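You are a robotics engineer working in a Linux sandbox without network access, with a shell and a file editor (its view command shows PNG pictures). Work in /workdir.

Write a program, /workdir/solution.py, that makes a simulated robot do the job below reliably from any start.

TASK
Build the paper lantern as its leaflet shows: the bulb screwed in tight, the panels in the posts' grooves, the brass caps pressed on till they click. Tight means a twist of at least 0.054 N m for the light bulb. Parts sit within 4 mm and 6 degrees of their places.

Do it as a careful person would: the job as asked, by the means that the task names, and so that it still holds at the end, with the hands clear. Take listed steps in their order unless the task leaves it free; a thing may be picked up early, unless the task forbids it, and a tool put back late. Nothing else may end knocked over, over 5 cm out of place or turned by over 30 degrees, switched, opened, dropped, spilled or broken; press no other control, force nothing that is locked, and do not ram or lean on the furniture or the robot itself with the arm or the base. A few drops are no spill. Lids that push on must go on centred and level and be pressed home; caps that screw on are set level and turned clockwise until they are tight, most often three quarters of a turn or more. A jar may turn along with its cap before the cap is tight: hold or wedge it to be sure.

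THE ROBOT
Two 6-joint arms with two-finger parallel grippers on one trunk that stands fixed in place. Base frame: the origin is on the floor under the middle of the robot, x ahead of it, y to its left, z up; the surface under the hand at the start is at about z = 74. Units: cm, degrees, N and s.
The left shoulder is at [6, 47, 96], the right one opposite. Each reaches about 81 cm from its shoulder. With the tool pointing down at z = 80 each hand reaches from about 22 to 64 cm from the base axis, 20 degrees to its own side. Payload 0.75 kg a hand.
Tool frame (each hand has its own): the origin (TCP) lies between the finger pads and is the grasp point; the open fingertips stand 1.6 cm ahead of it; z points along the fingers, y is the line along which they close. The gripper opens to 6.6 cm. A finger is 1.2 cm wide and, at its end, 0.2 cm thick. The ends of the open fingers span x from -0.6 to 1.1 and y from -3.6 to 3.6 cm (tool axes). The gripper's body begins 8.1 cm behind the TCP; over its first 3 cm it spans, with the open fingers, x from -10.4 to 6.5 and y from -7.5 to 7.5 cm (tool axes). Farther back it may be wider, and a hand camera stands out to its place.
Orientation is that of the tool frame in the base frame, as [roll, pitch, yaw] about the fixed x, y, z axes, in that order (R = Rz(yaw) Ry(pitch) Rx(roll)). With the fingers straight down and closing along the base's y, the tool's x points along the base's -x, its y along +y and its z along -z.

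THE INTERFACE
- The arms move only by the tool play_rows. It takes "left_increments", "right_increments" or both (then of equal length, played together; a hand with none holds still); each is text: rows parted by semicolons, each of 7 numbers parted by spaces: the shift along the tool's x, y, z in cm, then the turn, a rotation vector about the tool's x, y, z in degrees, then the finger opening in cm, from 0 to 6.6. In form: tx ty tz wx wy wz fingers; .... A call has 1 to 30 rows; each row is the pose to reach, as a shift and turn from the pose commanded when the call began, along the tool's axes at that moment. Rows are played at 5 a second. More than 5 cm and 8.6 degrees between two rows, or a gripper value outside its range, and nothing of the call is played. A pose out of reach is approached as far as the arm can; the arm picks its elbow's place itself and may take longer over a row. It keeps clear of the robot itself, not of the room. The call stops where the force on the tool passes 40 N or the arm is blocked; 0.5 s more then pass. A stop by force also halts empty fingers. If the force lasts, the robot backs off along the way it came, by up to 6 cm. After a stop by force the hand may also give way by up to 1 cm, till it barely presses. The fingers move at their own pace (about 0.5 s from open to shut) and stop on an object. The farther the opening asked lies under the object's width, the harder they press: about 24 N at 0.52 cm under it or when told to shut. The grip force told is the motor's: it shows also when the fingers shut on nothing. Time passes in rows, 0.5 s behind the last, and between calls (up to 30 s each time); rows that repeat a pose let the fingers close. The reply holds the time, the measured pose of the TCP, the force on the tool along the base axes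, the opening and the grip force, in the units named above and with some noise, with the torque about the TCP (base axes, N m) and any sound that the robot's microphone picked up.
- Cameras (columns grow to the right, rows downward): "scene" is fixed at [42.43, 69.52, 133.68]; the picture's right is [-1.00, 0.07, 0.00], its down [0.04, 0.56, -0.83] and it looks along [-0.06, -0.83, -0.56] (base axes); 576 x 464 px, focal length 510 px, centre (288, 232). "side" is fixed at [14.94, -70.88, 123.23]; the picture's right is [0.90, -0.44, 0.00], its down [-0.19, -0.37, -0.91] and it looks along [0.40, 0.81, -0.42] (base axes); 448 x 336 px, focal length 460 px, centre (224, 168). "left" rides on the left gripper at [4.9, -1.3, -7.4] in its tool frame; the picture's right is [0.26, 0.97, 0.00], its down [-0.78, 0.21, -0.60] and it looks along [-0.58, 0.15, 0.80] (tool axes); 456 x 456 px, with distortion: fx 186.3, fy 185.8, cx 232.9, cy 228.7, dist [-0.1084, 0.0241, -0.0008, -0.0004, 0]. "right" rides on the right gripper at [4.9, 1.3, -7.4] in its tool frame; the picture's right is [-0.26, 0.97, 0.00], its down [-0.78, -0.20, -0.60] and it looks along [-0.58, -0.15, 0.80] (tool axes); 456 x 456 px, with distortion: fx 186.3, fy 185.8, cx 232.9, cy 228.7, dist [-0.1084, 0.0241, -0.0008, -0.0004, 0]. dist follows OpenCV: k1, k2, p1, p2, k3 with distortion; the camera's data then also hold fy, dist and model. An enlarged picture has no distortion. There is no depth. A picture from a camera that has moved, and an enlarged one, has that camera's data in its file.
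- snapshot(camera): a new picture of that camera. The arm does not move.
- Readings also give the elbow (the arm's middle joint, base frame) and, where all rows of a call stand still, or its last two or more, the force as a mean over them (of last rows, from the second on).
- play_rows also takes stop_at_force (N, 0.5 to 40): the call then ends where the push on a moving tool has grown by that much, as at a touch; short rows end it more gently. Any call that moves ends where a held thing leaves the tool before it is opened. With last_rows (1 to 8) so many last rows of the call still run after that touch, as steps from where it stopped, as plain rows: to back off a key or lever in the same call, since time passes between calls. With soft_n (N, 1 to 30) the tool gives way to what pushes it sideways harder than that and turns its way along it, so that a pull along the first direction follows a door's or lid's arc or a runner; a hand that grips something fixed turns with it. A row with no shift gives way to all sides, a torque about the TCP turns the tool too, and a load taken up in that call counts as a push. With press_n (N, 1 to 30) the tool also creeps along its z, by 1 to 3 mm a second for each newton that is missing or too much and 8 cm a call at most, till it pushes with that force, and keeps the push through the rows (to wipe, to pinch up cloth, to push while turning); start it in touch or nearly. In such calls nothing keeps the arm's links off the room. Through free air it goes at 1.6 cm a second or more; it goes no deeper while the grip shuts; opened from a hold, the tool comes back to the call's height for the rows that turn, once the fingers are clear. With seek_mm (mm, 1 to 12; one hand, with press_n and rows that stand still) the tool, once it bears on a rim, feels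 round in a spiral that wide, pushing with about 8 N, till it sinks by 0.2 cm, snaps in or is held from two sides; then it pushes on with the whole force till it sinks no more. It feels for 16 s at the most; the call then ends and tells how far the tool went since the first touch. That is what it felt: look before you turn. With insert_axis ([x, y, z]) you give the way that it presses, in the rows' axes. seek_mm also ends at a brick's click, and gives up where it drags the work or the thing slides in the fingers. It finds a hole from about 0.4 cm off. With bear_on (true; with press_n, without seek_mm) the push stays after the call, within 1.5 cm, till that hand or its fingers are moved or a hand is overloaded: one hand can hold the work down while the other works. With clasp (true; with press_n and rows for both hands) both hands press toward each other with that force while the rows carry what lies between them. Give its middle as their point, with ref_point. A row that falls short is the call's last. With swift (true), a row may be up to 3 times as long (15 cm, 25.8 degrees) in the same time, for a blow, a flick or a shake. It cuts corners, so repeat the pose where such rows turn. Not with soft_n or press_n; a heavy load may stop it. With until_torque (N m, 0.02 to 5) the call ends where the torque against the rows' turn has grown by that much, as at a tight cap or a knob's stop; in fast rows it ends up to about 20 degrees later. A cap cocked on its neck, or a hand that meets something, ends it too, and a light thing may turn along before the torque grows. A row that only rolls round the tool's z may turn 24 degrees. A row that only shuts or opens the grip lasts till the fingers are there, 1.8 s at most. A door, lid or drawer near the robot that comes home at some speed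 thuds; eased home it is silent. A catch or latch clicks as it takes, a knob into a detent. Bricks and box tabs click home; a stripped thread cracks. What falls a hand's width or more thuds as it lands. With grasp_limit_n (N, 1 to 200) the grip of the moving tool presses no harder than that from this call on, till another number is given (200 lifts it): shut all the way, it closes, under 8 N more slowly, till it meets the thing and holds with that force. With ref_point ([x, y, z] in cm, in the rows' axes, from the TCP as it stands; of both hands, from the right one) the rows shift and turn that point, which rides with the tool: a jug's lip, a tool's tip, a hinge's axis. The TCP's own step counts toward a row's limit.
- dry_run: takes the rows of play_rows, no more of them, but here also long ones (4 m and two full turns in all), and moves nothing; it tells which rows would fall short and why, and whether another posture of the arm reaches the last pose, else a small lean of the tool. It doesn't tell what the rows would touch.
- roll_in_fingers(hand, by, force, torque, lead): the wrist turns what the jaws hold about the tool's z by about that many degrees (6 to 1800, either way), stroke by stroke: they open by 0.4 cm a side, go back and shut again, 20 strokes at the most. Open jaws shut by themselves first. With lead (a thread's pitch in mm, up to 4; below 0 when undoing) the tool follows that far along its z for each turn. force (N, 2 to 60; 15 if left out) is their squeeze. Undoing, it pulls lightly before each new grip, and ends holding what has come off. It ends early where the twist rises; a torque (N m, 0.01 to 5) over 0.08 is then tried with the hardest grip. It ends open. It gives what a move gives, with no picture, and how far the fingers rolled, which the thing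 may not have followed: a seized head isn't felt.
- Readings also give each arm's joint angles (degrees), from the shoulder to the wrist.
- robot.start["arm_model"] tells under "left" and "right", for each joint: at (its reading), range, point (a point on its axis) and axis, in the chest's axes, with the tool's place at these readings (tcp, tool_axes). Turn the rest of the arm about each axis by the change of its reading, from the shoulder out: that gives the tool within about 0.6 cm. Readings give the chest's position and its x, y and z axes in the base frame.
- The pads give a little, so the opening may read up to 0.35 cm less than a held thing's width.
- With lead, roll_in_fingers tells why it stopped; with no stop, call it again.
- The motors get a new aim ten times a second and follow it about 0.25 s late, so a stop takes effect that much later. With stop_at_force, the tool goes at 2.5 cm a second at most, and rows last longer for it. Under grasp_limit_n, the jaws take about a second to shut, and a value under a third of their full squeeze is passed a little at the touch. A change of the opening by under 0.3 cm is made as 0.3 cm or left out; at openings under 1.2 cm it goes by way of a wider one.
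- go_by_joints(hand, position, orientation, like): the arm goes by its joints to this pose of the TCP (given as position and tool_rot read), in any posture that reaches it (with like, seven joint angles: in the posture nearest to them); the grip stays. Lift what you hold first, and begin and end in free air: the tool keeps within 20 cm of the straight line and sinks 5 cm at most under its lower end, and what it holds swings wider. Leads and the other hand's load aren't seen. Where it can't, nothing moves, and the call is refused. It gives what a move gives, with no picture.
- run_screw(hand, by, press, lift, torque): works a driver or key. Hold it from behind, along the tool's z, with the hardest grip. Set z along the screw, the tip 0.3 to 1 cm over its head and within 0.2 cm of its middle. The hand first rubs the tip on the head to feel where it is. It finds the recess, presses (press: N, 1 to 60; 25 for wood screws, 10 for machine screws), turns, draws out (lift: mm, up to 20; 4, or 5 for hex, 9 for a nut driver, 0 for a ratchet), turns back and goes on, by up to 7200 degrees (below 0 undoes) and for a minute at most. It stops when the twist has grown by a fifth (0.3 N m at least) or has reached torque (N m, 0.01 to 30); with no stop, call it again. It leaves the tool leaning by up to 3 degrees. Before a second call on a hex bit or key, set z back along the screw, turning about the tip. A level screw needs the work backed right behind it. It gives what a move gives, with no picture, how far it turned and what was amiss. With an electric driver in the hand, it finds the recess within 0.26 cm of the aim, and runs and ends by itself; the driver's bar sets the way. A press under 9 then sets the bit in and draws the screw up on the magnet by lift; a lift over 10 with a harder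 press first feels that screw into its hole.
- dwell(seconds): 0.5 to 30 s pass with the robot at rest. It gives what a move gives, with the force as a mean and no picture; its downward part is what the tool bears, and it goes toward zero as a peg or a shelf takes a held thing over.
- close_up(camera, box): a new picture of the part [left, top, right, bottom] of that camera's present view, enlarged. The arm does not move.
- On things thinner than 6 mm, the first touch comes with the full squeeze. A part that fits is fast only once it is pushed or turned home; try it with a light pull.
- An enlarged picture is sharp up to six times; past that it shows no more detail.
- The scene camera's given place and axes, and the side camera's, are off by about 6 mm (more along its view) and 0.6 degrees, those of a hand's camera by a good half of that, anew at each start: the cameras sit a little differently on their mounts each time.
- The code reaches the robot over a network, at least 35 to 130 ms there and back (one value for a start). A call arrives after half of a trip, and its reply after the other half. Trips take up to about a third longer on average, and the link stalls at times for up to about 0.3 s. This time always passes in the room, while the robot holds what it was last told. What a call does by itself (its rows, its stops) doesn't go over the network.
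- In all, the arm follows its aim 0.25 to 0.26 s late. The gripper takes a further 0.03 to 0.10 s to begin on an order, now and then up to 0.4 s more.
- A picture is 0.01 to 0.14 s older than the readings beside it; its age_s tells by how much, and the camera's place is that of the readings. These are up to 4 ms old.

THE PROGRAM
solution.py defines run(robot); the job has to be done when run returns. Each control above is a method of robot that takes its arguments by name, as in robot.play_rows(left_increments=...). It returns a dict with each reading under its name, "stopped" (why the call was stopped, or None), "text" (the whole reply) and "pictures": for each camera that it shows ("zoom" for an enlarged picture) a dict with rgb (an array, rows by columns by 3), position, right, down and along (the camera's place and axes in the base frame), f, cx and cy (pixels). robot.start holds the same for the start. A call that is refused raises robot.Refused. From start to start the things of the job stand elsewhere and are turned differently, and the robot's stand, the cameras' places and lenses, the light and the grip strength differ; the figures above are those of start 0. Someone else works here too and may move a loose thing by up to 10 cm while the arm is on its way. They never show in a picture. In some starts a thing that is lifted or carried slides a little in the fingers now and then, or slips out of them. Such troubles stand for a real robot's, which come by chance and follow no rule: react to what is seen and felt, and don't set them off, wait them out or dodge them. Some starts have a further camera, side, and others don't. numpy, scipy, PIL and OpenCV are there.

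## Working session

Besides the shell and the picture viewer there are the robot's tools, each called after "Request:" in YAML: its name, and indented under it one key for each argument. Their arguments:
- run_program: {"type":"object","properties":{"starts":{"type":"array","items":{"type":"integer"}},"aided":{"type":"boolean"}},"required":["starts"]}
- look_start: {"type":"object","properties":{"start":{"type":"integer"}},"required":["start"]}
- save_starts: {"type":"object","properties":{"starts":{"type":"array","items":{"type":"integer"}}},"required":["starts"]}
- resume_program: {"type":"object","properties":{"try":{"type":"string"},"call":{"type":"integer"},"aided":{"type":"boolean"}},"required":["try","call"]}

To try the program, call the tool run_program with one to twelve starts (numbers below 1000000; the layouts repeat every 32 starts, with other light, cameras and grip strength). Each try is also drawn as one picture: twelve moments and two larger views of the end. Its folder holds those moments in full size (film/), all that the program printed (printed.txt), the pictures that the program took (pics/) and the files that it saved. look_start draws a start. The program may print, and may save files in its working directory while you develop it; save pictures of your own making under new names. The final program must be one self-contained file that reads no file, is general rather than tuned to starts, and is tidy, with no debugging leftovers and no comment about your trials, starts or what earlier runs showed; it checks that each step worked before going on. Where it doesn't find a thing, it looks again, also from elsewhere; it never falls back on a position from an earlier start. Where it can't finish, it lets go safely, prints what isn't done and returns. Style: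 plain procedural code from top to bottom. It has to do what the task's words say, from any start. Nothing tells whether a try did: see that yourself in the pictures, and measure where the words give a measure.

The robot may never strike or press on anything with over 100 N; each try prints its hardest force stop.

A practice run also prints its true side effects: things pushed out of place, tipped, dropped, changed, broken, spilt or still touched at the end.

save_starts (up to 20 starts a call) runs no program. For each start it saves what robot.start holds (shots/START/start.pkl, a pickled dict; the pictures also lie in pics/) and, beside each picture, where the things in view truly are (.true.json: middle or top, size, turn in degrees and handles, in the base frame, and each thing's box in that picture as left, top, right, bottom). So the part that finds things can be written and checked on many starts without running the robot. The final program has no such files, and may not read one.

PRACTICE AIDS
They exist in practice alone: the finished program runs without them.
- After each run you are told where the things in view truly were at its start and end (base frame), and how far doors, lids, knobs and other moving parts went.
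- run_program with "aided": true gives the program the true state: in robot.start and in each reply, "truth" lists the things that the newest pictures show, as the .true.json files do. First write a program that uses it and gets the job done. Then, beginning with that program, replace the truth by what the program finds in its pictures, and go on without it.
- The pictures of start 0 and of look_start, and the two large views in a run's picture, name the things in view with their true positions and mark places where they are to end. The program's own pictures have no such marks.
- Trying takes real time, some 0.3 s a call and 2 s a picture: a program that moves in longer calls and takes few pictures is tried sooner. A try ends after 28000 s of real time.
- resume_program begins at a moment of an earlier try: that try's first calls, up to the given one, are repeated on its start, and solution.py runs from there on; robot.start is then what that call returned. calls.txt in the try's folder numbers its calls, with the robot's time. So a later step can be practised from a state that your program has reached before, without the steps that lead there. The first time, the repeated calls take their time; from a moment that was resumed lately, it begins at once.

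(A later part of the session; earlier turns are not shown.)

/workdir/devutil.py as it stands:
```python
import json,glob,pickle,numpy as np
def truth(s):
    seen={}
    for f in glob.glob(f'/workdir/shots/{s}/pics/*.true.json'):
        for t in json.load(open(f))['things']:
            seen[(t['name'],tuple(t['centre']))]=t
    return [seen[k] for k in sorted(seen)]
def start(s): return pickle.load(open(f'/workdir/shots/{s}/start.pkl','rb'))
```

```bash
cd /workdir && cat src/j_steps.py
```

```text
# ---------------------------------------------------------------- the bulb

def depth_at(cell, name, place):
    """How far the origin of a part lies below a place."""
    return -(inverse(place) @ pose_of(cell, name))[2, 3]


def set_bulb(cell, name, _):
    hand, k = fetch(cell, name, seat(cell, GOALS["bulb"][0]))
    goal = GOALS["bulb"][0][k]
    bring_over(cell, hand, seat(cell, goal), 4)
    for attempt in range(5):
        line_up(cell, hand, "base", [(0, 0, 0)], 0.08, afresh=attempt > 0)
        hover(cell, hand, shift(0, 0, 1.4) @ seat(cell, goal), 0.15)
        ease_in(cell, hand, (seat(cell, goal), -2 * Z))
        line_up(cell, hand, "base", [(0, 0, 0)], 0.15)
        offset = (inverse(seat(cell, goal)) @ pose_of(cell, name))[:3, 3]
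        if offset[2] < 0.45 and np.hypot(*offset[:2]) < 1.2:
            let_go(cell, hand, goal, doubt(0.1, 4), "base")
            return
        ease_in(cell, hand, (shift(0, 0, 3) @ seat(cell, goal), 0 * Z))
    raise RuntimeError("the bulb does not go into its socket")


def free_stroke(cell, hand, place):
    """The longest turn of the wrist, upright over a place, that has room: its angle and the tool's first pose."""
    rolls = np.arange(-150, 151, 10) * DEG
    qs = posture(shoulder(cell, hand), place @ tool_turn(0, 0)) + np.zeros((len(rolls), 1))
    qs[:, 5] = rolls
    tools = forward(shoulder(cell, hand), qs)
    free = (joint_room(qs) > 0) & (clearance(cell, hand, shift(0, 0, -1.2) @ tools, 5.4, room(cell, ["bulb"])) > 0.8)
    length, _, first = max((np.argmin(np.r_[free[k:k + 19], False]), -abs(k - 6), k) for k in range(len(rolls)))
    return (length - 1) * 10 * DEG, tools[first]


def roll_wrist(cell, hand, angle, hold=0):
    """Turns the last joint alone. Gives the robot's reply."""
    angles = np.r_[np.linspace(0, angle, int(abs(angle) / (15 * DEG)) + 2)[1:], [angle] * hold]
    return play(cell, hand, cell["arms"][hand]["aim"] + np.outer(angles, np.eye(6)[5]))


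def turn_bulb(cell, hand, stroke):
    """One stroke, in short steps where the thread may end. Tells whether the bulb held against the fingers.

    The hand bears down while it turns; otherwise the thread would lift the base and turn it along.
    """
    arm = cell["arms"][hand]
    arm.update(goal=joints(cell, hand), trim=np.zeros(6))
    push(cell, hand, [(pose_of(cell, hand), -3 * Z)])
    first, width, felt = arm["aim"][5], arm["width"], 0
    step = (cell["poses"]["bulb"][2, 3] - BULB_TIGHT - 0.15) / BULB_LEAD * 2 * np.pi
    while felt < 2 and first + stroke - arm["aim"][5] > 2 * DEG:
        step = min(max(step, 20 * DEG) if not felt else 6 * DEG, first + stroke - arm["aim"][5])
        reply = roll_wrist(cell, hand, step, hold=1)
        slipped = bool(reply["stopped"]) or arm["width"] < width - 0.35
        felt, step = 2 * slipped + (felt + 1) * (reply[hand + "_ft_torque"][2] > 0.11), 0
    eased = arm["aim"] + give(cell, hand, link_poses(shoulder(cell, hand), joints(cell, hand)), 4 * Z)
    play(cell, hand, eased[None])
    set_fingers(cell, hand, 5.4)
    roll_wrist(cell, hand, first - arm["aim"][5])
    return felt >= 2


def screw_bulb(cell):
    """Turns the bulb stroke by stroke, till it is down on its socket and the wrist feels it hold."""
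    locate_lost(cell)
    if "bulb" not in cell["fitted"].values():
        return
    over = shift(*apply(pose_of(cell, "bulb"), (0, 0, 5.6)))
    hand = max(HANDS, key=lambda hand: free_stroke(cell, hand, over)[0] + joint_room(
        posture(shoulder(cell, hand), over @ tool_turn(0, 0)) * (1, 1, 1, 1, 1, 0)))
    stroke, tool = free_stroke(cell, hand, over)
    insist(stroke > 0, "there is no room to turn the bulb")
    reach_for(cell, hand, "bulb", inverse(pose_of(cell, "bulb")) @ tool, 3.6)
    holds, idle = 0, 0
    for _ in range(int(14 * np.pi / stroke)):
        tool[:3, 3] = apply(pose_of(cell, "bulb"), (0, 0, 5.4))
        miss = pose_of(cell, hand)[:3, 3] - tool[:3, 3]
        if np.hypot(*miss[:2]) > 0.2 or abs(miss[2]) > 0.5:
            settle(cell, hand, tool, 0.2, tries=2)
        set_fingers(cell, hand, 0, grasp_limit_n=min(12 + 2 * idle, 16))
        insist(cell["arms"][hand]["width"] > 2.5, "the bulb is not between the fingers")
        holds = (holds + 1) * turn_bulb(cell, hand, stroke)
        loosen(cell, "base", doubt((0.1, 0.1, 0), (0, 0, 3)))
        loosen(cell, "bulb", doubt((0.02, 0.02, 0.2), (1.5, 1.5, 0)))
        seen = sharpen(cell, "bulb", "base", [(0, 0, 7)], 0.06, ["base", "bulb"])
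        if seen["base"] == 0 and not find_turned(cell):
            lose(cell, "base")
        insist(seen["bulb"] and not cell["lost"], "the bulb is not seen on the base")
        above = cell["poses"]["bulb"][2, 3] - BULB_TIGHT
        idle += above < 0.1
        if holds and above < 0.14 * holds:
            go_straight(cell, hand, shift(0, 0, BACK) @ pose_of(cell, hand))
            return
    raise RuntimeError("the bulb does not get tight")


# ---------------------------------------------------------------- the posts

def tipped_post(hole, side, inset, height):
    """A post that leans toward one corner of its hole, its lowest point inset from that corner and at a height."""
    lowest = np.r_[0.8 * side, 0]
    lean = from_twist(np.r_[0, 0, 0, 8 * DEG * unit(np.cross(Z, lowest))])
    return hole @ shift(*(0.8 - inset) * side, height) @ lean @ shift(*-lowest)


def tipping_sides(cell, hand, hole):
    """The two corners of a hole that lie toward the hand, the one that leaves the arm more room first."""
    toward = CORNERS[np.argsort(CORNERS @ (inverse(hole) @ tool_for(cell, hand, hole))[:2, 2])[:2]]
    tools = tool_for(cell, hand, np.array([tipped_post(hole, side, 0.3, 1.6) for side in toward]))
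    bend = joint_room(posture(shoulder(cell, hand), tools))
    free = clearance(cell, hand, tools, 1.6, room(cell)) + np.minimum(10 * bend, 1)
    return toward[np.argsort(-free)[[0, int(free.min() > 0.5)]]]


def dip_post(cell, hand, hole, side):
    """Dips a corner of the held post's foot into a hole, draws it into the hole's corner and rights the post there.

    Tells whether the post has sunk in.
    """
    name, draw = cell["arms"][hand]["holds"], hole[:3, :2] @ unit(side)
    hover(cell, hand, tipped_post(hole, side, 0.3, 2.5))
    ease_in(cell, hand, (tipped_post(hole, side, 0.25, 1.85), -0.8 * Z),
            (tipped_post(hole, side, 0, 1.6), 0.8 * draw - 1.2 * Z))
    ease_in(cell, hand, (shift(0, 0, 1.5) @ hole, 0.4 * draw - 1.5 * Z))
    if depth_at(cell, name, hole) > -1.65:
        ease_in(cell, hand, (shift(0, 0, 0.8) @ hole, -1.5 * Z))
    if depth_at(cell, name, hole) > -1.4:
        ease_in(cell, hand, (hole, -3 * Z))
    return depth_at(cell, name, hole) > -1.2


def draw_up(cell, hand, hole):
    name = cell["arms"][hand]["holds"]
    ease_in(cell, hand, (shift(0, 0, 3.5 + depth_at(cell, name, hole)) @ pose_of(cell, name), 0 * Z))


def set_post(cell, name, corner):
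    """A post that is about halfway in is left to sink the rest; drawn out askew, it would take the base along."""
    for attempt in range(8):
        hand, _ = fetch(cell, name, seat(cell, GOALS["post"][corner]))
        hole = seat(cell, post_place(corner))
        bring_over(cell, hand, hole, 5)
        side = tipping_sides(cell, hand, hole)[attempt % 2]
        go_straight(cell, hand, tool_for(cell, hand, tipped_post(hole, side, 0.3, 3)), hold=1)
        line_up(cell, hand, "base", [(0, 0, 0)], 0.06, afresh=attempt > 0)
        hole = seat(cell, post_place(corner))
        if dip_post(cell, hand, hole, side):
            line_up(cell, hand, "base", [(0, 0, 0)], 0.15)
            offset = np.abs(pose_of(cell, name) - seat(cell, post_place(corner)))[:3, 3]
            if np.hypot(*offset[:2]) < 0.9 and offset[2] < 1.2:
                spread = doubt((0.03, 0.03, max(offset[2] / 2, 0.1)), (0.7, 0.7, 1))
                return let_go(cell, hand, post_place(corner), spread, "base")
        draw_up(cell, hand, hole)
    raise RuntimeError(f"{name} does not go into its hole")


def rack_post(cell, hand, slot):
    """Puts the held post back into its rack, which is a little higher than the base's holes are deep."""
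    hole = shift(0, 0, 0.2) @ slot
    for attempt in range(2):
        bring_over(cell, hand, hole, 5)
        line_up(cell, hand, None, [(0, 0, 0)], 0.1)
        if dip_post(cell, hand, hole, tipping_sides(cell, hand, hole)[attempt]):
            return let_go(cell, hand, slot, resting_doubt("post", slot, 0.2, 2))
        draw_up(cell, hand, hole)
    raise RuntimeError("the post does not go back into its rack")


# ---------------------------------------------------------------- the panels
# The grooves are hardly wider than a panel, but a post rocks in its hole and rights itself. So an
# edge of the panel tips a post over a little and slides along it, till the groove falls onto the edge.

PANEL_FEET = [(PANEL_HALF, 0, 0), (-PANEL_HALF, 0, 0)]
SWING = 11 * DEG
TO_AND_FRO = np.array([0, 1, -1, 0])


def rocking_posts(cell, corners):
    """The posts at these corners; they may have rocked since they were last seen."""
    posts = [cell["fitted"]["post", corner % 4] for corner in corners]
    for post in posts:
        loosen(cell, post, doubt((0.02, 0.02, 0), (0.8, 0.8, 1)))
    return posts


def height_over_base(cell, name):
    return apply(inverse(pose_of(cell, "base")) @ pose_of(cell, name), PANEL_FEET)[:, 2].min() - BASE_TOP


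def in_grooves(cell, hand, side):
    """Whether both posts stand as close to the held panel as they can only with its edges in their grooves."""
    name, posts = cell["arms"][hand]["holds"], rocking_posts(cell, (side, side + 1))
    line_up(cell, hand, "base", PANEL_FEET, 0.06, posts)
    for post, up in itertools.product(posts, (0, GROOVE_TOP - height_over_base(cell, name))):
        edges = apply(relation(cell, post, name)[0] @ shift(0, 0, up), PANEL_FEET)
        if np.abs(edges[:, :2]).max(1).min() > 0.74 + 0.025 * up:
            return False
    return True


def slide_panel(cell, hand, side, flip, end, ways, pace):
    """Moves the held panel through some places at a side. Gives how far it then trails across its plane."""
    places = [seat(cell, panel_place(side, flip, *way, end)) for way in ways]
    ease_in(cell, hand, *[(place, 0 * Z) for place in places], pace=pace)
    return min(abs((inverse(places[-1]) @ pose_of(cell, cell["arms"][hand]["holds"]))[1, 3]), 0.25)


def latch_panel(cell, hand, side, flip, end, sweep, afresh):
    """Brings one edge into its groove from the side, swings the other in and lets the second post fall onto it."""
    low, slot = GROOVE_TOP - 1.2, (cell, hand, side, flip, end)
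    bring_over(cell, hand, seat(cell, panel_place(side, flip, -0.6, 0, OVER_PINS, SWING, end)), 0.7)
    line_up(cell, hand, "base", PANEL_FEET, 0.08, rocking_posts(cell, (side, side + 1)), afresh)
    hover(cell, hand, seat(cell, panel_place(side, flip, -0.6, 0, GROOVE_TOP + 0.8, SWING, end)))
    slide_panel(*slot, [(-0.6, 0, low, SWING)], 0.8)
    trail = slide_panel(*slot, [(0.1, across, low, SWING) for across in sweep * TO_AND_FRO], 0.25) / 2
    slide_panel(*slot, [(0.6, 0, low, SWING), (0.6, 0, low, 0)], 0.5)
    for height in (low, low - 1):
        trail = slide_panel(*slot, [(0, across, height, 0) for across in (sweep + trail) * TO_AND_FRO], 0.25)
        if in_grooves(cell, hand, side):
            return True
        if pose_of(cell, cell["arms"][hand]["holds"])[2, 2] < np.cos(6 * DEG):
            break
    return False


def lower_panel(cell, hand, side, goal):
    """Slides the panel down its grooves. Tells whether it has got so far that it can be let go of."""
    name = cell["arms"][hand]["holds"]
    for height in (8, 4, 0):
        place = seat(cell, shift(0, 0, max(BASE_TOP + height - goal[2, 3], 0)) @ goal)
        ease_in(cell, hand, (place, -Z * (height == 0)), pace=1.0)
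        if depth_at(cell, name, place) < (-0.7 if height else -0.33):
            ease_in(cell, hand, (shift(0, 0, -depth_at(cell, name, place)) @ place, 0 * Z))
            return in_grooves(cell, hand, side) and height_over_base(cell, name) < 5.5
    return True


def leading_ends(cell, hand, side, flip):
    """The ends that the held panel can lead with, the one that leaves the joints more room first."""
    ends = np.array([1, -1])
    places = seat(cell, np.array([panel_place(side, flip, -0.6, 0, OVER_PINS, SWING, end) for end in ends]))
    bend = joint_room(posture(shoulder(cell, hand), tool_for(cell, hand, places)))
    return ends[np.argsort(-bend)[[0, int(bend.min() > 2 * DEG)]]]


def set_panel(cell, name, side):
    for attempt in range(6):
        hand, k = fetch(cell, name, seat(cell, GOALS["panel"][side]))
        flip = k % 2
        end, sweep = leading_ends(cell, hand, side, flip)[attempt // 2 % 2], 0.4 + 0.1 * (attempt % 2)
        latched = latch_panel(cell, hand, side, flip, end, sweep, attempt > 0)
        if latched and lower_panel(cell, hand, side, GOALS["panel"][side][k]):
            let_go(cell, hand, panel_place(side, flip), doubt((0.1, 0.05, 0.3), (0.7, 0.3, 0.3)), "base")
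            return
        rise = OVER_PINS + 0.7 - height_over_base(cell, name)
        ease_in(cell, hand, (shift(0, 0, rise) @ pose_of(cell, name), 0 * Z), pace=1.0)
    raise RuntimeError(f"{name} does not go into its grooves")


# ---------------------------------------------------------------- the top frame

FRAME_HOLES = np.c_[PITCH * CORNERS, np.zeros(4)]


def over_pins(cell, place, posts):
    """The place, shifted and turned to where the posts' pins really are."""
    tips = apply(inverse(place), [apply(pose_of(cell, post), (0, 0, POST_TIP)) for post in posts])[:, :2]
    holes = PITCH * np.sign(tips)
    twist = (holes[:, 0] * tips[:, 1] - holes[:, 1] * tips[:, 0]).sum() / (holes ** 2).sum()
    return place @ flat_pose(*tips.mean(0), twist, 0)


def set_top_frame(cell, name, _):
    hand, k = fetch(cell, name, seat(cell, GOALS["frame"][0]))
    goal = GOALS["frame"][0][k]
    bring_over(cell, hand, seat(cell, goal))
    for attempt in range(6):
        posts = rocking_posts(cell, range(4))
        line_up(cell, hand, "base", FRAME_HOLES, 0.07, posts, attempt > 0)
        place = over_pins(cell, seat(cell, goal), posts)
        hover(cell, hand, shift(0, 0, 2.7) @ place, 0.12, 4)
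        ease_in(cell, hand, (shift(0, 0, 1.2) @ place, 0 * Z), pace=0.4)
        if depth_at(cell, name, place) > -1.7:
            ease_in(cell, hand, (place, -2 * Z), pace=0.5)
            line_up(cell, hand, "base", FRAME_HOLES, 0.15)
            if np.abs(apply(inverse(seat(cell, goal)) @ pose_of(cell, name), FRAME_HOLES)[:, 2]).max() < 0.7:
                let_go(cell, hand, goal, doubt((0.2, 0.2, 0.1), (0.5, 0.5, 1.5)), "base")
                return
        ease_in(cell, hand, (shift(0, 0, 4) @ place, 0 * Z))
    raise RuntimeError("the frame does not go onto the pins")


# ---------------------------------------------------------------- the caps

def on_frame(cell, goal):
    """A cap's goal, shifted to the hole of the frame where that really is."""
    place = seat(cell, goal)
    holes = apply(pose_of(cell, "frame"), FRAME_HOLES + PLATE * Z)
    place[:3, 3] = holes[np.argmin(np.linalg.norm(holes - place[:3, 3], axis=1))]
    return place


def let_sway(cell):
    loosen(cell, "frame", doubt((0.15, 0.15, 0.01), (0.1, 0.1, 0.7)))


def set_cap(cell, name, corner):
    hand, k = fetch(cell, name, seat(cell, GOALS["cap"][corner]))
    goal = GOALS["cap"][corner][k]
    bring_over(cell, hand, seat(cell, goal), RISE["cap"])
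    for attempt in range(6):
        let_sway(cell)
        line_up(cell, hand, "frame", [(0, 0, 0)], 0.06, afresh=attempt > 0)
        hover(cell, hand, shift(0, 0, 1.6) @ on_frame(cell, goal), 0.12, 4)
        ease_in(cell, hand, (shift(0, 0, 0.5) @ on_frame(cell, goal), -1.5 * Z), pace=0.5)
        let_sway(cell)
        line_up(cell, hand, "frame", [(0, 0, 0)], 0.1)
        offset = pose_of(cell, name)[:3, 3] - on_frame(cell, goal)[:3, 3]
        if offset[2] < 0.6 and np.hypot(*offset[:2]) < 0.5:
            place = inverse(pose_of(cell, "frame")) @ shift(0, 0, 0.2) @ on_frame(cell, goal)
            let_go(cell, hand, place, doubt((0.06, 0.06, 0.15), 2), "frame")
            return
        ease_in(cell, hand, (shift(0, 0, RISE["cap"]) @ on_frame(cell, goal), 0 * Z))
    raise RuntimeError(f"{name} does not go onto its pin")


def pressing_pose(cell, name):
    """The hand, its pose and its opening with which the fingertips straddle a cap's knob.

    The hand leans only toward one of its fingers, so that the knob cannot slide out from between them.
    """
    azimuth, lean, roll = combinations(all_round(24), np.array([-7, 0, 7]) * DEG, np.arange(-45, 46, 7.5) * DEG)
    knob = apply(pose_of(cell, name), KNOB_HEIGHT * Z)
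    spread = np.maximum(np.abs(roll), 22 * DEG) + cell["random"].uniform(0, 7 * DEG)
    behind = TIPS[2] + KNOB * np.cos(spread)
    tools = shift(*knob) @ tool_turn(azimuth, lean) @ turn_x(roll) @ shift(-TIPS[0], 0, -behind)
    costs, options = (lean / (5 * DEG)) ** 2 + (roll / (20 * DEG)) ** 2 + cell["random"].uniform(0, 0.5, len(roll)), []
    for hand in HANDS:
        qs = posture(shoulder(cell, hand), tools)
        scores = reach_ease(cell, hand, tools, 1.5, 25 * DEG) - costs - joint_travel(cell, hand, qs) / 200
        for k in np.flatnonzero(np.isfinite(scores) & (clearance(cell, hand, tools, 1.6, room(cell, [name])) > 0.5)):
            bending = (torques(link_poses(shoulder(cell, hand), qs[k]), knob, 20 * Z) / STIFFNESS)[3:]
            options.append((scores[k] - np.linalg.norm(bending) / (2 * DEG), hand, k))
    insist(options, f"{name} is out of reach")
    _, hand, k = max(options)
    return hand, tools[k], 2 * KNOB * np.sin(spread[k])


def bear_on_cap(cell, name):
    """Presses on a cap with the fingertips, harder step by step and without drifting, till it snaps."""
    hand, tool, opening = pressing_pose(cell, name)
    grip, snaps = inverse(pose_of(cell, name)) @ tool, cell["snaps"]
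    let_sway(cell)
    reach_for(cell, hand, name, grip @ shift(0, 0, -1), 0.5)
    set_fingers(cell, hand, opening)
    tool = pose_of(cell, name) @ grip
    push(cell, hand, [(tool, 1.5 * tool[:3, 2])], 0.5)
    rest, against = apply(tool, TIPS), np.zeros(3)
    for force in range(5, 33, 3):
        stopped = push(cell, hand, [(shift(*against) @ tool, -force * Z)], 0.6)["stopped"]
        drift = apply(pose_of(cell, hand), TIPS) - rest
        if cell["snaps"] > snaps or stopped or drift[2] < -0.9:
            break
        against = np.clip(against - drift * (0.7, 0.7, 0), -1, 1)
    if drift[2] < -0.7:
        restate_aim(cell, hand)
    else:
        push(cell, hand, [(tool, 0 * Z)], 1.0)
    set_fingers(cell, hand, 2.6)
    go_straight(cell, hand, tool @ shift(0, 0, -3))


def cap_gap(cell, name):
    """Looks how high a cap stands over the frame."""
    cell["poses"][name] = shift(0, 0, PLATE + 0.1 - cell["poses"][name][2, 3]) @ cell["poses"][name]
    let_sway(cell)
    loosen(cell, name, doubt((0.02, 0.02, 0.15), 1))
    seen = sharpen(cell, name, "frame", [(0, 0, 0)], 0.025, ["frame", name], nearest_free_hand(cell, name), rounds=3)
    if seen[name] == 0:
        lose(cell, name)
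    insist(not cell["lost"], f"{name} is not seen on its pin")
    return cell["poses"][name][2, 3] - PLATE


def press_caps(cell):
    """Presses on the caps till as many have been heard to snap as have been set, and they are seen to be down.

    A knock on the frame may pop off caps that were fast, so where snaps are missing any of them is doubtful.
    """
    locate_lost(cell)
    caps = [name for (kind, _), name in cell["fitted"].items() if kind == "cap"]
    presses = dict.fromkeys(caps, 0)
    if not caps:
        return
    for attempt in range(4 + 3 * len(caps)):
        heard, name = cell["snaps"] >= len(caps), caps[-1]
        if attempt or heard:
            excess = {cap: cap_gap(cell, cap) - min(0.085 + 0.015 * count, 1 if heard else 0.09 * count - 0.1)
                      for cap, count in presses.items() if count or cap == name or not heard}
            name = max(excess, key=excess.get)
            if excess[name] < 0:
                cell["snaps"] = len(caps)
                return
        bear_on_cap(cell, name)
        presses[name] += 1
    raise RuntimeError("a cap has not clicked")
```

```bash
cd /workdir && cat src/i_handling.py
```

```text
# ---------------------------------------------------------------- taking, carrying and letting go

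WEIGHT = {"frame": 1.0, "base": 6.5}
RELAY_COST = 3.5
TABLE_EDGE = -8.0
RESTS = {"cap": np.r_[turn_z(all_round(12)) @ LYING["cap"], turn_z(all_round(12))],
         "bulb": turn_z(all_round(12)) @ LYING["bulb"], "frame": turn_z(all_round(12))}


def go_to(cell, hand, tool, **options):
    """Brings the tool to a pose through free air, with the other arm out of the way."""
    q = posture(shoulder(cell, hand), tool)
    make_room(cell, hand, [q])
    insist(travel(cell, hand, q, **options) or (
        travel(cell, OTHER[hand], PARKED[OTHER[hand]]) and travel(cell, hand, q, **options)), "no free way")


def widest_opening(cell, hand, name, tool, width):
    """An opening that leaves the fingers as much room outside as inside."""
    spares = np.arange(SPARE, 2.3, 0.2)
    free = clearance(cell, hand, np.array([tool] * len(spares)), width + spares, room(cell, [name]))
    return min(6.6, width + spares[np.argmax(np.minimum(free + 0.1, spares / 2) + 0.05 * spares)])


def off_table(cell, hand, tool):
    """The least shift upward that keeps the fingertips off the table at a tool's pose."""
    gap = gaps(finger_bodies(tool[None], cell["arms"][hand]["width"]), box_list(GROUND[:1]))[0]
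    return shift(0, 0, max(0.03 - gap, 0))


def reach_for(cell, hand, name, grip, width):
    """Looks at a part once more from close by and puts the open fingers round it."""
    planned = pose_of(cell, name) @ grip
    go_to(cell, hand, planned @ shift(0, 0, -BACK), opening=widest_opening(cell, hand, name, planned, width), hold=1)
    seen = sharpen(cell, name, hand, [grip[:3, 3]], 0.12, [name], rounds=3)[name]
    if seen == 0 or (not seen and cell["parents"][name] is None):
        lose(cell, name)
    insist(seen, f"{name} is not where it was")
    tool = pose_of(cell, name) @ grip
    insist(np.linalg.norm(tool - planned) < 1.5, f"{name} has moved")
    tool = off_table(cell, hand, tool) @ tool
    make_room(cell, hand, [posture(shoulder(cell, hand), tool)])
    settle(cell, hand, tool @ shift(0, 0, -2.8), 0.25)
    settle(cell, hand, tool, 0.2, tries=2)
    insist(np.linalg.norm((pose_of(cell, hand) - tool)[:3, 3]) < 1, "the fingers have met something")
    if borne(cell, hand):
        cell["arms"][hand]["trim"] = np.zeros(6)
        go_straight(cell, hand, shift(0, 0, max((pose_of(cell, hand) - tool)[2, 3], 0) + 0.05) @ tool)


def shut_on(cell, hand, name, grip):
    """Shuts the fingers on the part between them, which is then taken to move with the hand."""
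    holding = GRIPS[kind_of(name)]
    taken, held = holding["taken"][grip], holding["held"][grip]
    tool = pose_of(cell, name) @ taken
    set_fingers(cell, hand, 0, grasp_limit_n=holding["squeeze"])
    miss = to_twist(inverse(pose_of(cell, hand)) @ tool) * (1, 0, 1, 0, 1, 0)
    if cell["parents"][name] in (None, "racks"):
        cell["rested"][name] = cell["poses"][name], cell["parents"][name]
    set_frame(cell, name, from_twist(miss) @ inverse(held), doubt(0.01, 0.1), hand)
    loosen(cell, name, slide_doubt(cell, name, 0.15, 2))
    if kind_of(name) in LYING:
        askew = max(abs(held[2, 1]), abs(taken[2, 1] - held[2, 1]))
        loosen(cell, name, doubt(0.03, (2, 2, 4 + 30 * askew * (askew < 0.7)), held))
    cell["arms"][hand].update(holds=name, lift=WEIGHT.get(name, 0))


def take_hold(cell, hand, name, grip):
    taken, width = (GRIPS[kind_of(name)][key][grip] for key in ("taken", "width"))
    cell["tried"] = cell["tried"][-3:] + [(hand, pose_of(cell, name) @ taken)]
    reach_for(cell, hand, name, taken, width)
    shut_on(cell, hand, name, grip)


def lift(cell, hand, rise):
    """Lifts what the hand has taken, and looks how it sits in the fingers."""
    go_straight(cell, hand, shift(0, 0, rise) @ pose_of(cell, hand), 1.2, hold=1)
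    line_up(cell, hand, None, shape_of(cell["arms"][hand]["holds"])["boxes"][0], 0.25)


def pick_up(cell, hand, name, grip):
    rise = lift_for(cell, name)
    take_hold(cell, hand, name, grip)
    lift(cell, hand, rise)
    cell["tried"] = []


def let_go(cell, hand, pose, covariance, parent=None):
    """Opens the fingers and draws back. The part is taken to be at this pose."""
    arm = cell["arms"][hand]
    name, tool = arm["holds"], pose_of(cell, hand)
    arm.update(holds=None, lift=0)
    set_frame(cell, name, pose, covariance, parent)
    set_fingers(cell, hand, widest_opening(cell, hand, name, tool, arm["width"] + 0.2))
    go_straight(cell, hand, tool @ shift(0, 0, -BACK))


def tool_for(cell, hand, place):
    """The tool's pose that brings the held part to a place."""
    return place @ inverse(cell["poses"][cell["arms"][hand]["holds"]])


def bring_over(cell, hand, place, rise=LIFT):
    go_to(cell, hand, tool_for(cell, hand, shift(0, 0, rise) @ place), hold=1)
    make_room(cell, hand, [posture(shoulder(cell, hand), tool_for(cell, hand, place))])


def hover(cell, hand, place, tolerance=0.2, tries=3):
    """Brings the held part to a place in free air."""
    name = cell["arms"][hand]["holds"]
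    settle(cell, hand, tool_for(cell, hand, place), tolerance, cell["poses"][name][:3, 3], tries)
    if np.linalg.norm((pose_of(cell, name) - place)[:3, 3]) > 1.4:
        loosen(cell, name, leeway_of(cell, name))
        raise RuntimeError(f"{name} does not get over its place")


def ease_in(cell, hand, *steps, pace=0.8):
    """Goes on through places of the held part, each with the force that it exerts if it is held up there."""
    return push(cell, hand, [(tool_for(cell, hand, place), force) for place, force in steps], pace)


def line_up(cell, hand, onto, points, tolerance, others=(), afresh=False):
    """Looks at the held part, and at what it goes onto, till some points of it are known well against that.

    Where the cameras at hand do not suffice, the other hand comes to look. Afresh, what was seen before is
    doubted and that hand first looks from new places. A part that may lie anywhere can be put down unseen.
    """
    name = cell["arms"][hand]["holds"]
    axis = cell["poses"][name][:3, 2]
    loosen(cell, name, slide_doubt(cell, name, 0.15, 3))
    if onto:
        loosen(cell, "base", doubt((0.1, 0.1, 0), (0, 0, 0.7)))
    names = [onto] * bool(onto) + list(others) + [name]
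    working = grown(arm_at(cell, hand, joints(cell, hand)), 5)
    if afresh:
        loosen(cell, name, slide_doubt(cell, name, 0.6, 8))
        for frame in [side + " shoulder" for side in HANDS] + fixed_cameras(cell):
            loosen(cell, frame, doubt(0.2, 0.1))
        sharpen(cell, name, onto, points, tolerance / 3, names, OTHER[hand], working, 3, cell["lenses"])
    seen = sharpen(cell, name, onto, points, tolerance, names)
    if onto and not seen[name]:
        seen.update(sharpen(cell, name, hand, points, tolerance, [name], rounds=2))
    if not seen[name]:
        loosen(cell, name, slide_doubt(cell, name, 0.5, 20))
    if not seen[name] or seen.get(onto) == 0 or point_doubt(cell, onto, name, points) > 2 * tolerance:
        again = sharpen(cell, name, onto, points, tolerance, names, OTHER[hand], working, 3)
        if onto and seen[onto] == again[onto] == 0:
            lose(cell, "base")
        insist(not onto or "base" not in cell["lost"], "the base has moved")
        insist(seen[name] or again[name] or (not onto and kind_of(name) in RESTS), f"{name} is not seen in the hand")
    insist(cell["poses"][name][:3, 2] @ axis > 0.7, f"{name} lies the other way round in the hand")


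def on_table(cell):
    return [name for name in parts(cell, "base", *RESTS) if cell["parents"][name] is None]


def lower_onto(cell, hand, place):
    """Brings the held part down on a free place."""
    name = cell["arms"][hand]["holds"]
    if not cell["lost"]:
        check_places(cell, [other for other in on_table(cell) if np.linalg.norm((pose_of(cell, other) - place)[:2, 3])
                            < 11 + sum(np.abs(shape_of(part)["boxes"][..., :2]).max() for part in (name, other))])
    others = box_list(GROUND[1:] + loose_bodies(cell, ["racks"] * (kind_of(name) not in RESTS)))
    insist(gaps([(place[None], shape_of(name)["boxes"])], others)[0] > 0, f"the place for {name} is taken")
    bring_over(cell, hand, place)
    line_up(cell, hand, None, [(0, 0, 0)], 0.2)
    place = off_table(cell, hand, tool_for(cell, hand, place)) @ place
    hover(cell, hand, shift(0, 0, 1.2) @ place, 0.3)
    ease_in(cell, hand, (place, -(1 + cell["arms"][hand]["lift"]) * Z))


def put_down(cell, hand, place):
    name = cell["arms"][hand]["holds"]
    lower_onto(cell, hand, place)
    let_go(cell, hand, place, resting_doubt(name, place, 0.4, 6))
    sharpen(cell, name, hand, [(0, 0, 0)], 0.15, [name], rounds=2)


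def regrip(cell, hand, grip, place):
    """Stands the held part on the table and shifts the fingers on it, opened so little that it cannot fall."""
    arm = cell["arms"][hand]
    name = arm["holds"]
    cell["regripped"].append(name)
    lower_onto(cell, hand, place)
    upright = levelled(pose_of(cell, name), place[2, 3])
    upright[:2, 3] += (pose_of(cell, hand)[:2, 3] - upright[:2, 3]) @ np.outer(*[pose_of(cell, hand)[:2, 1]] * 2)
    arm["holds"] = None
    set_frame(cell, name, upright, resting_doubt(name, upright, 0.2, 2))
    set_fingers(cell, hand, arm["width"] + 0.8)
    go_straight(cell, hand, upright @ GRIPS[kind_of(name)]["taken"][grip], 0.8)
    shut_on(cell, hand, name, grip)
    lift(cell, hand, LIFT)


def table_spots(cell, step):
    """Points of the table before the leaflets that things may be put on."""
    return apply(pose_of(cell, "racks"), grid_points(np.arange(-5, 27, step), np.arange(-39, 9, step), [0]))


def resting_places(cell, name, margin, count):
    """Some poses at which a part may be put down from above, a margin away from everything else."""
    rests = RESTS.get(kind_of(name), turn_z(all_round(12)))
    places = (shift(*table_spots(cell, 1.5).T)[:, None] @ rests).reshape(-1, 4, 4)
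    places = cell["random"].permutation(places)[:5 * count]
    fixed = box_list(cell["scenery"] + loose_bodies(cell, [name]) + cell["reserved"])
    way_down = [(shift(0, 0, up) @ places, shape_of(name)["boxes"]) for up in (0, 3)]
    return places[gaps(way_down, fixed, margin + 0.1) > margin][:count]


def onward_ease(cell, name, places, goals, worth, rise):
    """For each of the places, how easily a part gets from there to one of the goals, each of which has a worth."""
    loose, before, results = as_if_loose(cell, name), worth[:, None] - GRIPS[kind_of(name)]["cost"], []
    for hand in HANDS:
        at_goal = ease(loose, hand, name, goals, "held", before, rise, 2000).max(0)
        results.append(ease(loose, hand, name, places, "taken", at_goal, most=3000).max(1))
    return np.max(results, 0) - RELAY_COST


def best_relay(cell, name, goals, later):
    """The best move to a place on the table, from where the part can go on to a goal in a later cell."""
    best, taking = (-np.inf, None, None, None), [ease_of_taking(cell, hand, name) for hand in HANDS]
    for margin, count, further in ((4, 300, 0), (2.5, 500, 0), (1.5, 800, 1), (1, 1200, 2)):
        enough = best[0] > np.max(taking) - (3 + further) * RELAY_COST or np.max(taking) == -np.inf
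        places = [] if enough else resting_places(cell, name, margin, count)
        if len(places):
            putting = np.array([ease(cell, hand, name, places, "held", before, most=2000)
                                for hand, before in zip(HANDS, taking)])
            worth = onward_ease(later, name, places, goals, np.zeros(len(goals)), RISE[kind_of(name)])
            for _ in range(further):
                worth = np.maximum(worth, onward_ease(later, name, places, places, worth - RELAY_COST, LIFT))
            near_edge = np.maximum(TABLE_EDGE + 11 - (inverse(pose_of(cell, "racks")) @ places)[:, 0, 3], 0)
            scores = putting + (worth - near_edge / 4)[:, None]
            hand, k, grip = np.unravel_index(np.argmax(scores), scores.shape)
            best = max(best, (scores[hand, k, grip], HANDS[hand], grip, places[k]), key=lambda move: move[0])
    return best


def best_regrip(cell, name, goals):
    """The best place on the table to stand a held post or panel on, and the grip near the present one to change to."""
    hand, grips, loose = holder_of(cell, name), GRIPS[kind_of(name)], as_if_loose(cell, name)
    change, places = cell["poses"][name] @ grips["taken"], resting_places(cell, name, 2.5, 400)
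    near = (np.linalg.norm(change[:, :3, 3], axis=1) < 2.5) & (change[:, 1, 1] > 0.9)
    before = np.where(near, -grips["cost"], -np.inf) - drop_costs(goals)[:, None]
    at_goal = ease(loose, hand, name, goals, "held", before, RISE[kind_of(name)]).max(0)
    scores = ease(loose, hand, name, places, "taken", ease(cell, hand, name, places, "held", 0) + at_goal)
    k, grip = np.unravel_index(np.argmax(scores), scores.shape)
    return scores[k, grip] - 2 * RELAY_COST, hand, grip, places[k]


def relay_guess(cell, names, goals):
    """For each part, seat and hand that takes the part, a guess at the ease by way of the table.

    It is harder where the hand has to change, which it cannot for a part that does not rest on the table.
    """
    loose, kind = as_if_loose(cell, names[0]), kind_of(names[0])
    taking = np.array([[ease_of_taking(cell, hand, name).max() for hand in HANDS] for name in names])
    setting = np.array([[ease(loose, hand, names[0], places, "held", -GRIPS[kind]["cost"], RISE[kind]).max()
                         for hand in HANDS] for places in goals])
    costs = (2 * RELAY_COST, 5 * RELAY_COST) if kind in RESTS else (LAST_RESORT + 2 * RELAY_COST, np.inf)
    return (taking[:, None, :, None] + setting[:, None] - np.where(np.eye(2), *costs)).max(3)


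def room_at(cell, hand, goals):
    """For each goal of the held part, how much room the hand and its joints would have there."""
    tools = tool_for(cell, hand, goals)
    return np.minimum(clearance(cell, hand, tools, cell["arms"][hand]["width"], room(cell)),
                      10 * joint_room(posture(shoulder(cell, hand), tools)))


def fetch(cell, name, goals):
    """Takes a part so that it can be brought to one of the goals, if need be by way of a place on the table.

    Gives the hand that has it and the goal's index.
    """
    kind = kind_of(name)
    for _ in range(10):
        locate_lost(cell)
        holder = holder_of(cell, name)
        score, hand, grip, goal = best_move(cell, name, goals, drop_costs(goals), RISE[kind])
        relay, passable = (-np.inf,), holder and room_at(cell, holder, goals).max() > -0.2
        if kind in RESTS and score < -1.5 * RELAY_COST:
            relay = best_relay(cell, name, goals, cell)
        elif holder and score < -LAST_RESORT and cell["regripped"].count(name) < (2 if passable else 8):
            relay = best_regrip(cell, name, goals)
        elif not holder and score < -LAST_RESORT:
            guess, taker = max(zip(relay_guess(cell, [name], [goals])[0, 0], HANDS))
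            relay = guess, taker, np.argmax(ease_of_taking(cell, taker, name))
        if holder and relay[0] > score and kind in RESTS:
            put_down(cell, holder, relay[3])
        elif holder and relay[0] > score:
            regrip(cell, holder, *relay[2:])
        elif holder and score > -np.inf:
            return holder, goal
        elif holder:
            insist(passable, f"{name} is held so that it cannot be put anywhere")
            return holder, np.argmax(room_at(cell, holder, goals))
        else:
            score, hand, grip = max((score, hand, grip), relay[:3], key=lambda move: move[0])
            insist(score > -np.inf, f"{name} is out of reach")
            pick_up(cell, hand, name, grip)
    raise RuntimeError(f"{name} cannot be brought to its place")
```

```bash
cd /workdir && cat src/d_estimate.py && sed -n 1,80p src/b_shapes.py
```

```text
# ---------------------------------------------------------------- where things are: one Kalman filter for all
# Each frame (a shoulder, a camera, a part) has a pose on its parent and six places in the covariance.
# A hand's frame follows from its joints: their readings, a fixed offset and a small passing slack.

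SLACK = 0.1 * DEG
JOINT_OFFSETS = DEG * np.array([1.2, 1.0, 0.8, 3.5, 1.5, 1.5])
PICTURE_DOUBT = np.diag([0.008 ** 2] * 3 + [(0.04 * DEG) ** 2] * 3)


def doubt(shifts, turns_deg, axes=np.eye(4)):
    """A covariance of a twist, from standard deviations along and about the given axes."""
    sizes = np.r_[np.ones(3) * shifts, np.ones(3) * turns_deg * DEG]
    return adjoint(axes) @ np.diag(sizes ** 2) @ adjoint(axes).T


def slot(cell, name):
    first = 6 * cell["slots"].setdefault(name, len(cell["slots"]))
    return slice(first, first + 6)


def set_doubt(cell, name, covariance):
    place = slot(cell, name)
    cell["doubt"][place, :] = cell["doubt"][:, place] = 0
    cell["doubt"][place, place] = covariance


def loosen(cell, name, covariance):
    cell["doubt"][slot(cell, name), slot(cell, name)] += covariance


def set_frame(cell, name, pose, covariance, parent=None):
    cell["poses"][name], cell["parents"][name] = pose, parent
    cell["lost"].pop(name, None)
    set_doubt(cell, name, covariance)


def change_axes(cell, name, change):
    """Gives a frame new axes, which have this pose in its old ones."""
    place, carry = slot(cell, name), adjoint(inverse(change))
    cell["poses"][name] = cell["poses"][name] @ change
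    cell["doubt"][place, :] = carry @ cell["doubt"][place, :]
    cell["doubt"][:, place] = cell["doubt"][:, place] @ carry.T


def lose(cell, name):
    """Notes that a part has to be sought. One that has left a hand is put out of the way, under that spot."""
    if cell["parents"][name] in HANDS:
        set_frame(cell, name, shift(*pose_of(cell, name)[:2, 3], TABLE * (name == "base")), doubt(1, 1))
    elif cell["parents"][name]:
        cell["rested"][name] = cell["poses"][name], cell["parents"][name]
    cell["lost"][name] = np.r_[pose_of(cell, name)[:2, 3], TABLE]


def copy_of(cell):
    """A cell that can be changed without changing this one."""
    return dict(cell, doubt=cell["doubt"].copy(), arms={hand: dict(cell["arms"][hand]) for hand in HANDS},
                **{key: dict(cell[key]) for key in ("poses", "parents", "slots", "angles", "lost", "unread")})


def parts(cell, *kinds):
    return [name for name in cell["poses"] if kind_of(name) in (kinds or SHAPES)]


def joints(cell, hand):
    return cell["arms"][hand]["read"] + cell["angles"][hand + " offsets"] + cell["angles"][hand + " slack"]


def shoulder(cell, hand):
    return cell["poses"][hand + " shoulder"]


def pose_of(cell, name):
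    if name is None:
        return np.eye(4)
    if name in HANDS:
        return forward(shoulder(cell, name), joints(cell, name))
    return pose_of(cell, cell["parents"][name]) @ cell["poses"][name]


def sensitivity(cell, name):
    """How the frame moves, as a twist in the base frame, with each entry of the filter."""
    if name is None:
        return np.zeros((6, len(cell["doubt"])))
    if name in HANDS:
        result = sensitivity(cell, name + " shoulder")
        twists = joint_twists(link_poses(shoulder(cell, name), joints(cell, name)))
        result[:, slot(cell, name + " offsets")] = result[:, slot(cell, name + " slack")] = twists
        return result
    result = sensitivity(cell, cell["parents"][name])
    result[:, slot(cell, name)] += adjoint(pose_of(cell, name))
    return result


def relation(cell, seen_from, name):
    """The pose of one frame in the axes of another, and its sensitivity as a twist in its own axes."""
    pose = pose_of(cell, name)
    rows = adjoint(inverse(pose)) @ (sensitivity(cell, name) - sensitivity(cell, seen_from))
    return inverse(pose_of(cell, seen_from)) @ pose, rows


def point_doubt(cell, seen_from, name, points):
    """The largest standard deviation of any of the points on one frame against another frame."""
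    rows = relation(cell, seen_from, name)[1]
    spread = rows @ cell["doubt"] @ rows.T
    levers = [adjoint(shift(*-np.array(point, float)))[:3] for point in points]
    return np.sqrt(max(np.linalg.eigvalsh(lever @ spread @ lever.T)[-1] for lever in levers))


def absorb(cell, rows, spread, information, twist=np.zeros(6)):
    """Takes in what was learned about a relation: its likeliest twist, and the information gained on it."""
    gain = cell["doubt"] @ rows.T @ np.linalg.inv(spread)
    cell["doubt"] -= gain @ (spread - np.linalg.inv(np.linalg.inv(spread) + information)) @ gain.T
    step = gain @ twist
    cell["doubt"] = (cell["doubt"] + cell["doubt"].T) / 2 + np.diag((0.04 * step) ** 2)
    if twist.any():
        for name in cell["poses"]:
            cell["poses"][name] = cell["poses"][name] @ from_twist(step[slot(cell, name)])
        for name in cell["angles"]:
            cell["angles"][name] = cell["angles"][name] + step[slot(cell, name)]


def set_reading(cell, hand, read):
    """New joint readings. The farther a joint has turned, the less is known of its slack."""
    arm, place = cell["arms"][hand], slot(cell, hand + " slack")
    kept = np.exp(-np.abs(read - arm["read"]) / (15 * DEG))
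    arm["read"] = read
    cell["angles"][hand + " slack"] = cell["angles"][hand + " slack"] * kept
    cell["doubt"][place, :] *= kept[:, None]
    cell["doubt"][:, place] *= kept
    loosen(cell, hand + " slack", np.diag((1 - kept ** 2) * SLACK ** 2))


def read_pose(reply, hand):
    roll, pitch, yaw = np.array(reply[hand + "_tool_rot"]) * DEG
    return shift(*reply[hand + "_position"]) @ turn_z(yaw) @ turn_y(pitch) @ turn_x(roll)


def listen(cell, reply):
    """Counts the caps that have snapped on and not popped off again."""
    heard = " ".join(line for line in reply["text"].splitlines() if line.startswith("heard"))
    cell["snaps"] += heard.count("snap") + heard.count("click") - heard.count("pop")
    return reply


def note(cell, reply):
    """Takes the readings from a reply of the robot."""
    for hand in HANDS:
        set_reading(cell, hand, posture(SHOULDER[hand], read_pose(reply, hand)))
        cell["arms"][hand].update(width=reply[hand + "_width"], force=np.array(reply[hand + "_force"]))
    return listen(cell, reply)


def given_pose(picture):
    pose = shift(*picture["position"])
    left, _, right = np.linalg.svd(np.c_[picture["right"], picture["down"], picture["along"]])
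    pose[:3, :3] = left @ right
    return pose


def make_view(camera, picture):
    return {"camera": camera, "rgb": picture["rgb"], "dist": picture.get("dist"),
            "focal": np.array([picture["f"], picture.get("fy", picture["f"])]),
            "centre": np.array([picture["cx"], picture["cy"]]) - 0.5, "size": np.array(picture["rgb"].shape[1::-1])}


def start_cell(robot):
    cell = {"robot": robot, "doubt": np.zeros((216, 216)), "slots": {}, "poses": {}, "parents": {}, "angles": {},
            "arms": {}, "lenses": {}, "scenery": [], "ceiling": [], "reserved": [], "lost": {}, "regripped": [],
            "unread": {}, "tried": [], "rested": {}, "fitted": {}, "snaps": 0, "random": np.random.default_rng(1)}
    for hand in HANDS:
        read = posture(SHOULDER[hand], read_pose(robot.start, hand))
        cell["arms"][hand] = {"read": read, "aim": read, "opening": 6.6, "holds": None, "lift": 0}
        set_frame(cell, hand + " shoulder", SHOULDER[hand], doubt(0.45, 0.6))
        for name, sizes in ((" offsets", JOINT_OFFSETS), (" slack", np.full(6, SLACK))):
            cell["angles"][hand + name] = np.zeros(6)
            set_doubt(cell, hand + name, np.diag(sizes ** 2))
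    for name, picture in robot.start["pictures"].items():
        camera = name + " camera"
        cell["lenses"][camera] = make_view(camera, picture)
        if name in HANDS:
            mount = inverse(read_pose(robot.start, name)) @ given_pose(picture)
            set_frame(cell, camera, mount, doubt((0.35, 0.35, 0.6), 0.35), name)
        else:
            set_frame(cell, camera, given_pose(picture), doubt((0.6, 0.6, 1.3), 0.6))
    note(cell, robot.start)
    return cell


# ---------------------------------------------------------------- the shapes of the parts
# A shape has lines (two ends and the normals of the two faces that meet there), perhaps the profile
# of a turned body, and boxes (low and high corner) that it fills. Each part stands on its z = 0.

CORNERS = np.array([(1, 1), (-1, 1), (-1, -1), (1, -1)])
PITCH = 5.44
BASE_TOP, HOLE_FLOOR, SOCKET_TOP = 2.8, 0.8, 4.78
POST_SHOULDER, POST_TIP = 15.48, 17.6
PANEL_HALF, PANEL_HEIGHT = 4.9, 13.4
PLATE, HANDLE_LOW, HANDLE_TOP = 1.0, 3.22, 4.63
POST_TOP = HOLE_FLOOR + POST_SHOULDER
KNOB, KNOB_HEIGHT = 0.85, 1.85
SLOTS = {**{f"post {k + 1}": shift(0, y, 0) for k, y in enumerate((-7.8, -2.6, 2.6, 7.8))},
         **{f"panel {k + 1}": flat_pose(x, 4.5, np.pi / 2, 0.4) for k, x in enumerate((12, 16, 20, 24))}}


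def outline(points, normal):
    points = np.array(points, float)
    return [(start, end, normal, normal) for start, end in zip(points, np.roll(points, -1, 0))]


def circle(x, y, z, radius, normal=Z):
    angles = np.arange(20) * np.pi / 10
    return outline([(x + 1.008 * radius * np.cos(a), y + 1.008 * radius * np.sin(a), z) for a in angles], normal)


def prism(points, low, high):
    """The edges of an upright prism whose cross-section runs anticlockwise."""
    points = np.c_[points, np.zeros(len(points))]
    ends = np.roll(points, -1, 0)
    normals = unit(np.cross(ends - points, Z))
    lines = []
    for start, end, normal, before in zip(points, ends, normals, np.roll(normals, 1, 0)):
        lines.append((start + high * Z, end + high * Z, normal, Z))
        lines.append((start + low * Z, end + low * Z, normal, -Z))
        if np.cross(before, normal)[2] > 0:
            lines.append((start + low * Z, start + high * Z, before, normal))
    return lines


def block(x, y, low, high):
    return (-x, -y, low), (x, y, high)


def make_shape(lines, solid, profile=None, more_boxes=()):
    return {"lines": np.array(lines, float).reshape(-1, 4, 3), "solid": np.array(solid, float).reshape(-1, 2, 3),
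            "profile": None if profile is None else np.array(profile, float),
            "boxes": np.array(list(solid) + list(more_boxes), float).reshape(-1, 2, 3)}


def base_shape():
    lines = prism(7.0 * CORNERS, 0.035, 2.71) + circle(0, 0, SOCKET_TOP, 0.935)
    for corner in CORNERS:
        lines += outline(np.c_[PITCH * corner + 0.84 * CORNERS, [BASE_TOP] * 4], Z)
    socket = [(1.59, BASE_TOP), (1.59, SOCKET_TOP - 0.05), (0.9, SOCKET_TOP - 0.05)]
    return make_shape(lines, [block(7, 7, 0, BASE_TOP - 0.03)], socket, [block(1.5, 1.5, BASE_TOP, SOCKET_TOP)])


def post_shape(grooved=True):
    """The grooves face the post's own +x and +y."""
    half = [(0.8, -0.8)] + grooved * [(0.8, -0.303), (0.4, -0.303), (0.4, 0.303), (0.8, 0.303)]
    section = half + [(0.8, 0.8)] + [(y, x) for x, y in half[::-1]] + [(-0.8, -0.8)]
    pin = [(0.355, POST_SHOULDER), (0.355, 17.1), (0.164, POST_TIP), (0, POST_TIP)]
    return make_shape(prism(section, 0, POST_SHOULDER), [block(0.8, 0.8, 0, POST_SHOULDER)], pin,
                      [block(0.33, 0.33, POST_SHOULDER, POST_TIP)])


def panel_shape():
    """The panel's own x runs along its width."""
    lines = prism(CORNERS * (PANEL_HALF, 0.25), 0, PANEL_HEIGHT)
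    window = np.array([(4.23 * a, 0, PANEL_HEIGHT / 2 + 6.02 * b) for a, b in CORNERS])
    for start, end in zip(window, np.roll(window, -1, 0)):
        inward = unit(np.cross(end - start, Y))
        lines.append((start, end, inward, inward))
    lines += outline(window + 0.25 * Y, Y) + outline(window - 0.25 * Y, -Y)
    return make_shape(lines, [], None, [block(PANEL_HALF, 0.25, 0, PANEL_HEIGHT)])
```

```bash
cd /workdir && ls -d */ | head; ls -d runs/*060* 2>/dev/null | head -3; cat dev/pv.py; cat dev/lib.py; cat dev/s_full.py; cat dev/e15.py
```

```text
__pycache__/
dev/
pics/
runs/
shots/
src/
start0/
runs/060_start179
runs/060_start180
runs/060_start181
import glob,json,os,sys
from PIL import Image,ImageDraw
run,cols,size=sys.argv[1],int(sys.argv[2]),int(sys.argv[3])
L=[l.split() for l in open('/workdir/runs/%s/calls.txt'%run).read().splitlines()]
cu=[(int(l[0]),float(l[1])) for l in L if l[3] in('close_up','snapshot')]
ps=sorted((p for p in glob.glob('runs/%s/pics/*.png'%run) if not os.path.basename(p).startswith('000')),key=lambda p:int(os.path.basename(p).split('_')[0]))
want=[int(a) for a in sys.argv[4:]]
sel=[(c,p) for c,p in zip(cu,ps) if c[0] in want]
o=Image.new('RGB',(cols*size,-(-len(sel)//cols)*size))
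for i,(c,p) in enumerate(sel):
    m=Image.open(p).convert('RGB'); k=size/max(m.size); m=m.resize((int(m.width*k),int(m.height*k)),Image.LANCZOS); ImageDraw.Draw(m).text((3,3),'%d %.0fs'%c,fill=(255,255,0)); o.paste(m,(size*(i%cols),size*(i//cols))); print(c,p)
o.save('/tmp/m.png')
import sys,glob,pickle,time,json,os
sys.path.insert(0,'/workdir')
for _f in sorted(glob.glob('/workdir/src/*.py')): exec(compile(open(_f).read(),_f,'exec'))
exec(open('/workdir/dev/tools.py').read())
from devutil import truth,start
_survey=survey
def survey(cell):
    try: _survey(cell)
    finally:
        if 'base' in cell['poses'] and 'racks' in cell['poses']: compare(cell)
    checkpoint(cell,'surveyed')
import inspect
def caller(n=2): return sys._getframe(n).f_code.co_name
_push=push
def push(c,h,s,*a,**k):
    r=_push(c,h,s,*a,**k)
    if caller()=='bear_on_cap': say('  press tips mm',((apply(pose_of(c,h),TIPS)-apply(s[-1][0],TIPS))*10).round(1),apply(pose_of(c,h),TIPS),'F',s[-1][1],'read',c['arms'][h]['force'],'w',c['arms'][h]['width'],r[h+'_grasp_force'])
    return r
traced('roll_wrist',None,lambda r,c,h,a,**k:('%.0f'%(a/DEG),'tq',r[h+'_ft_torque'][2],'w',r[h+'_width'],'g',r[h+'_grasp_force'],'Fz',r[h+'_force'][2],'z',r[h+'_position'][2]))
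traced('turn_bulb',lambda c,h,s:('bulb z %.2f'%c['poses']['bulb'][2,3],'base',brief(pose_of(c,'base'))),lambda r,*a:(r,))
traced('watch_base',None,lambda r,c,h:(r and round(r,2),brief(pose_of(c,'base'))))
traced('find_turned',None,lambda r,c:(r,))
traced('is_at',None,lambda r,c,*a,**k:(a[0],r))
traced('pressing_pose',None,lambda r,c,n:(r[0],'opening',r[2],'x',r[1][:3,0],'y',r[1][:3,1],'z',r[1][:3,2]))
traced('cap_gap',None,lambda r,c,n:(n,'gap mm %.2f'%(10*r),'sd %.3f'%point_doubt(c,'frame',n,[(0,0,0)]),'snaps',c['snaps']))
traced('keep_site',lambda c,s:('site',brief(s),'base',brief(pose_of(c,'base'))))
traced('regrip',lambda c,h,g,p:(h,brief(p),lean_of(p@inverse(c['poses'][held(c,h)])),'->',lean_of(p@GRIPS[kind_of(held(c,h))]['taken'][g])))
run=guarded(run)
exec(open('/workdir/dev/s_full.py').read())
def from_view(robot,run,n):
    cell,_=loadview(run,n);DEV['n']=n;cell['robot']=robot;note(cell,robot.start);return cell
def go(robot):
    t=robot.start['time_s'];say('time',t)
    opts=[]
    for r in ('053_start160','053_start153'):
        L=[l.split() for l in open('/workdir/runs/%s/calls.txt'%r)]
        opts+=[(abs(float(a[1])-t),r,int(b[0])) for a,b in zip(L,L[1:]) if a[3]=='play_rows' and b[3]=='close_up' and int(b[0]) in WANT[r]]
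    _,r,n=min(opts);cell=from_view(robot,r,n);say(r,n,[cell['arms'][h]['holds'] for h in HANDS])
    for stage, arguments in [(persist, [empty_hands, SLOTS]), (persist, [empty_hands, {}]), (back_off, []), (park, [])]:
        try: stage(cell,*arguments)
        except (RuntimeError, ValueError, LookupError, robot.Refused) as trouble: print(f"Stopped: {trouble}.")
WANT={'053_start160':[313,351,352,477,478],'053_start153':[123,124,265,266,345,346,373,374,499,500]}
run=guarded(go)
```

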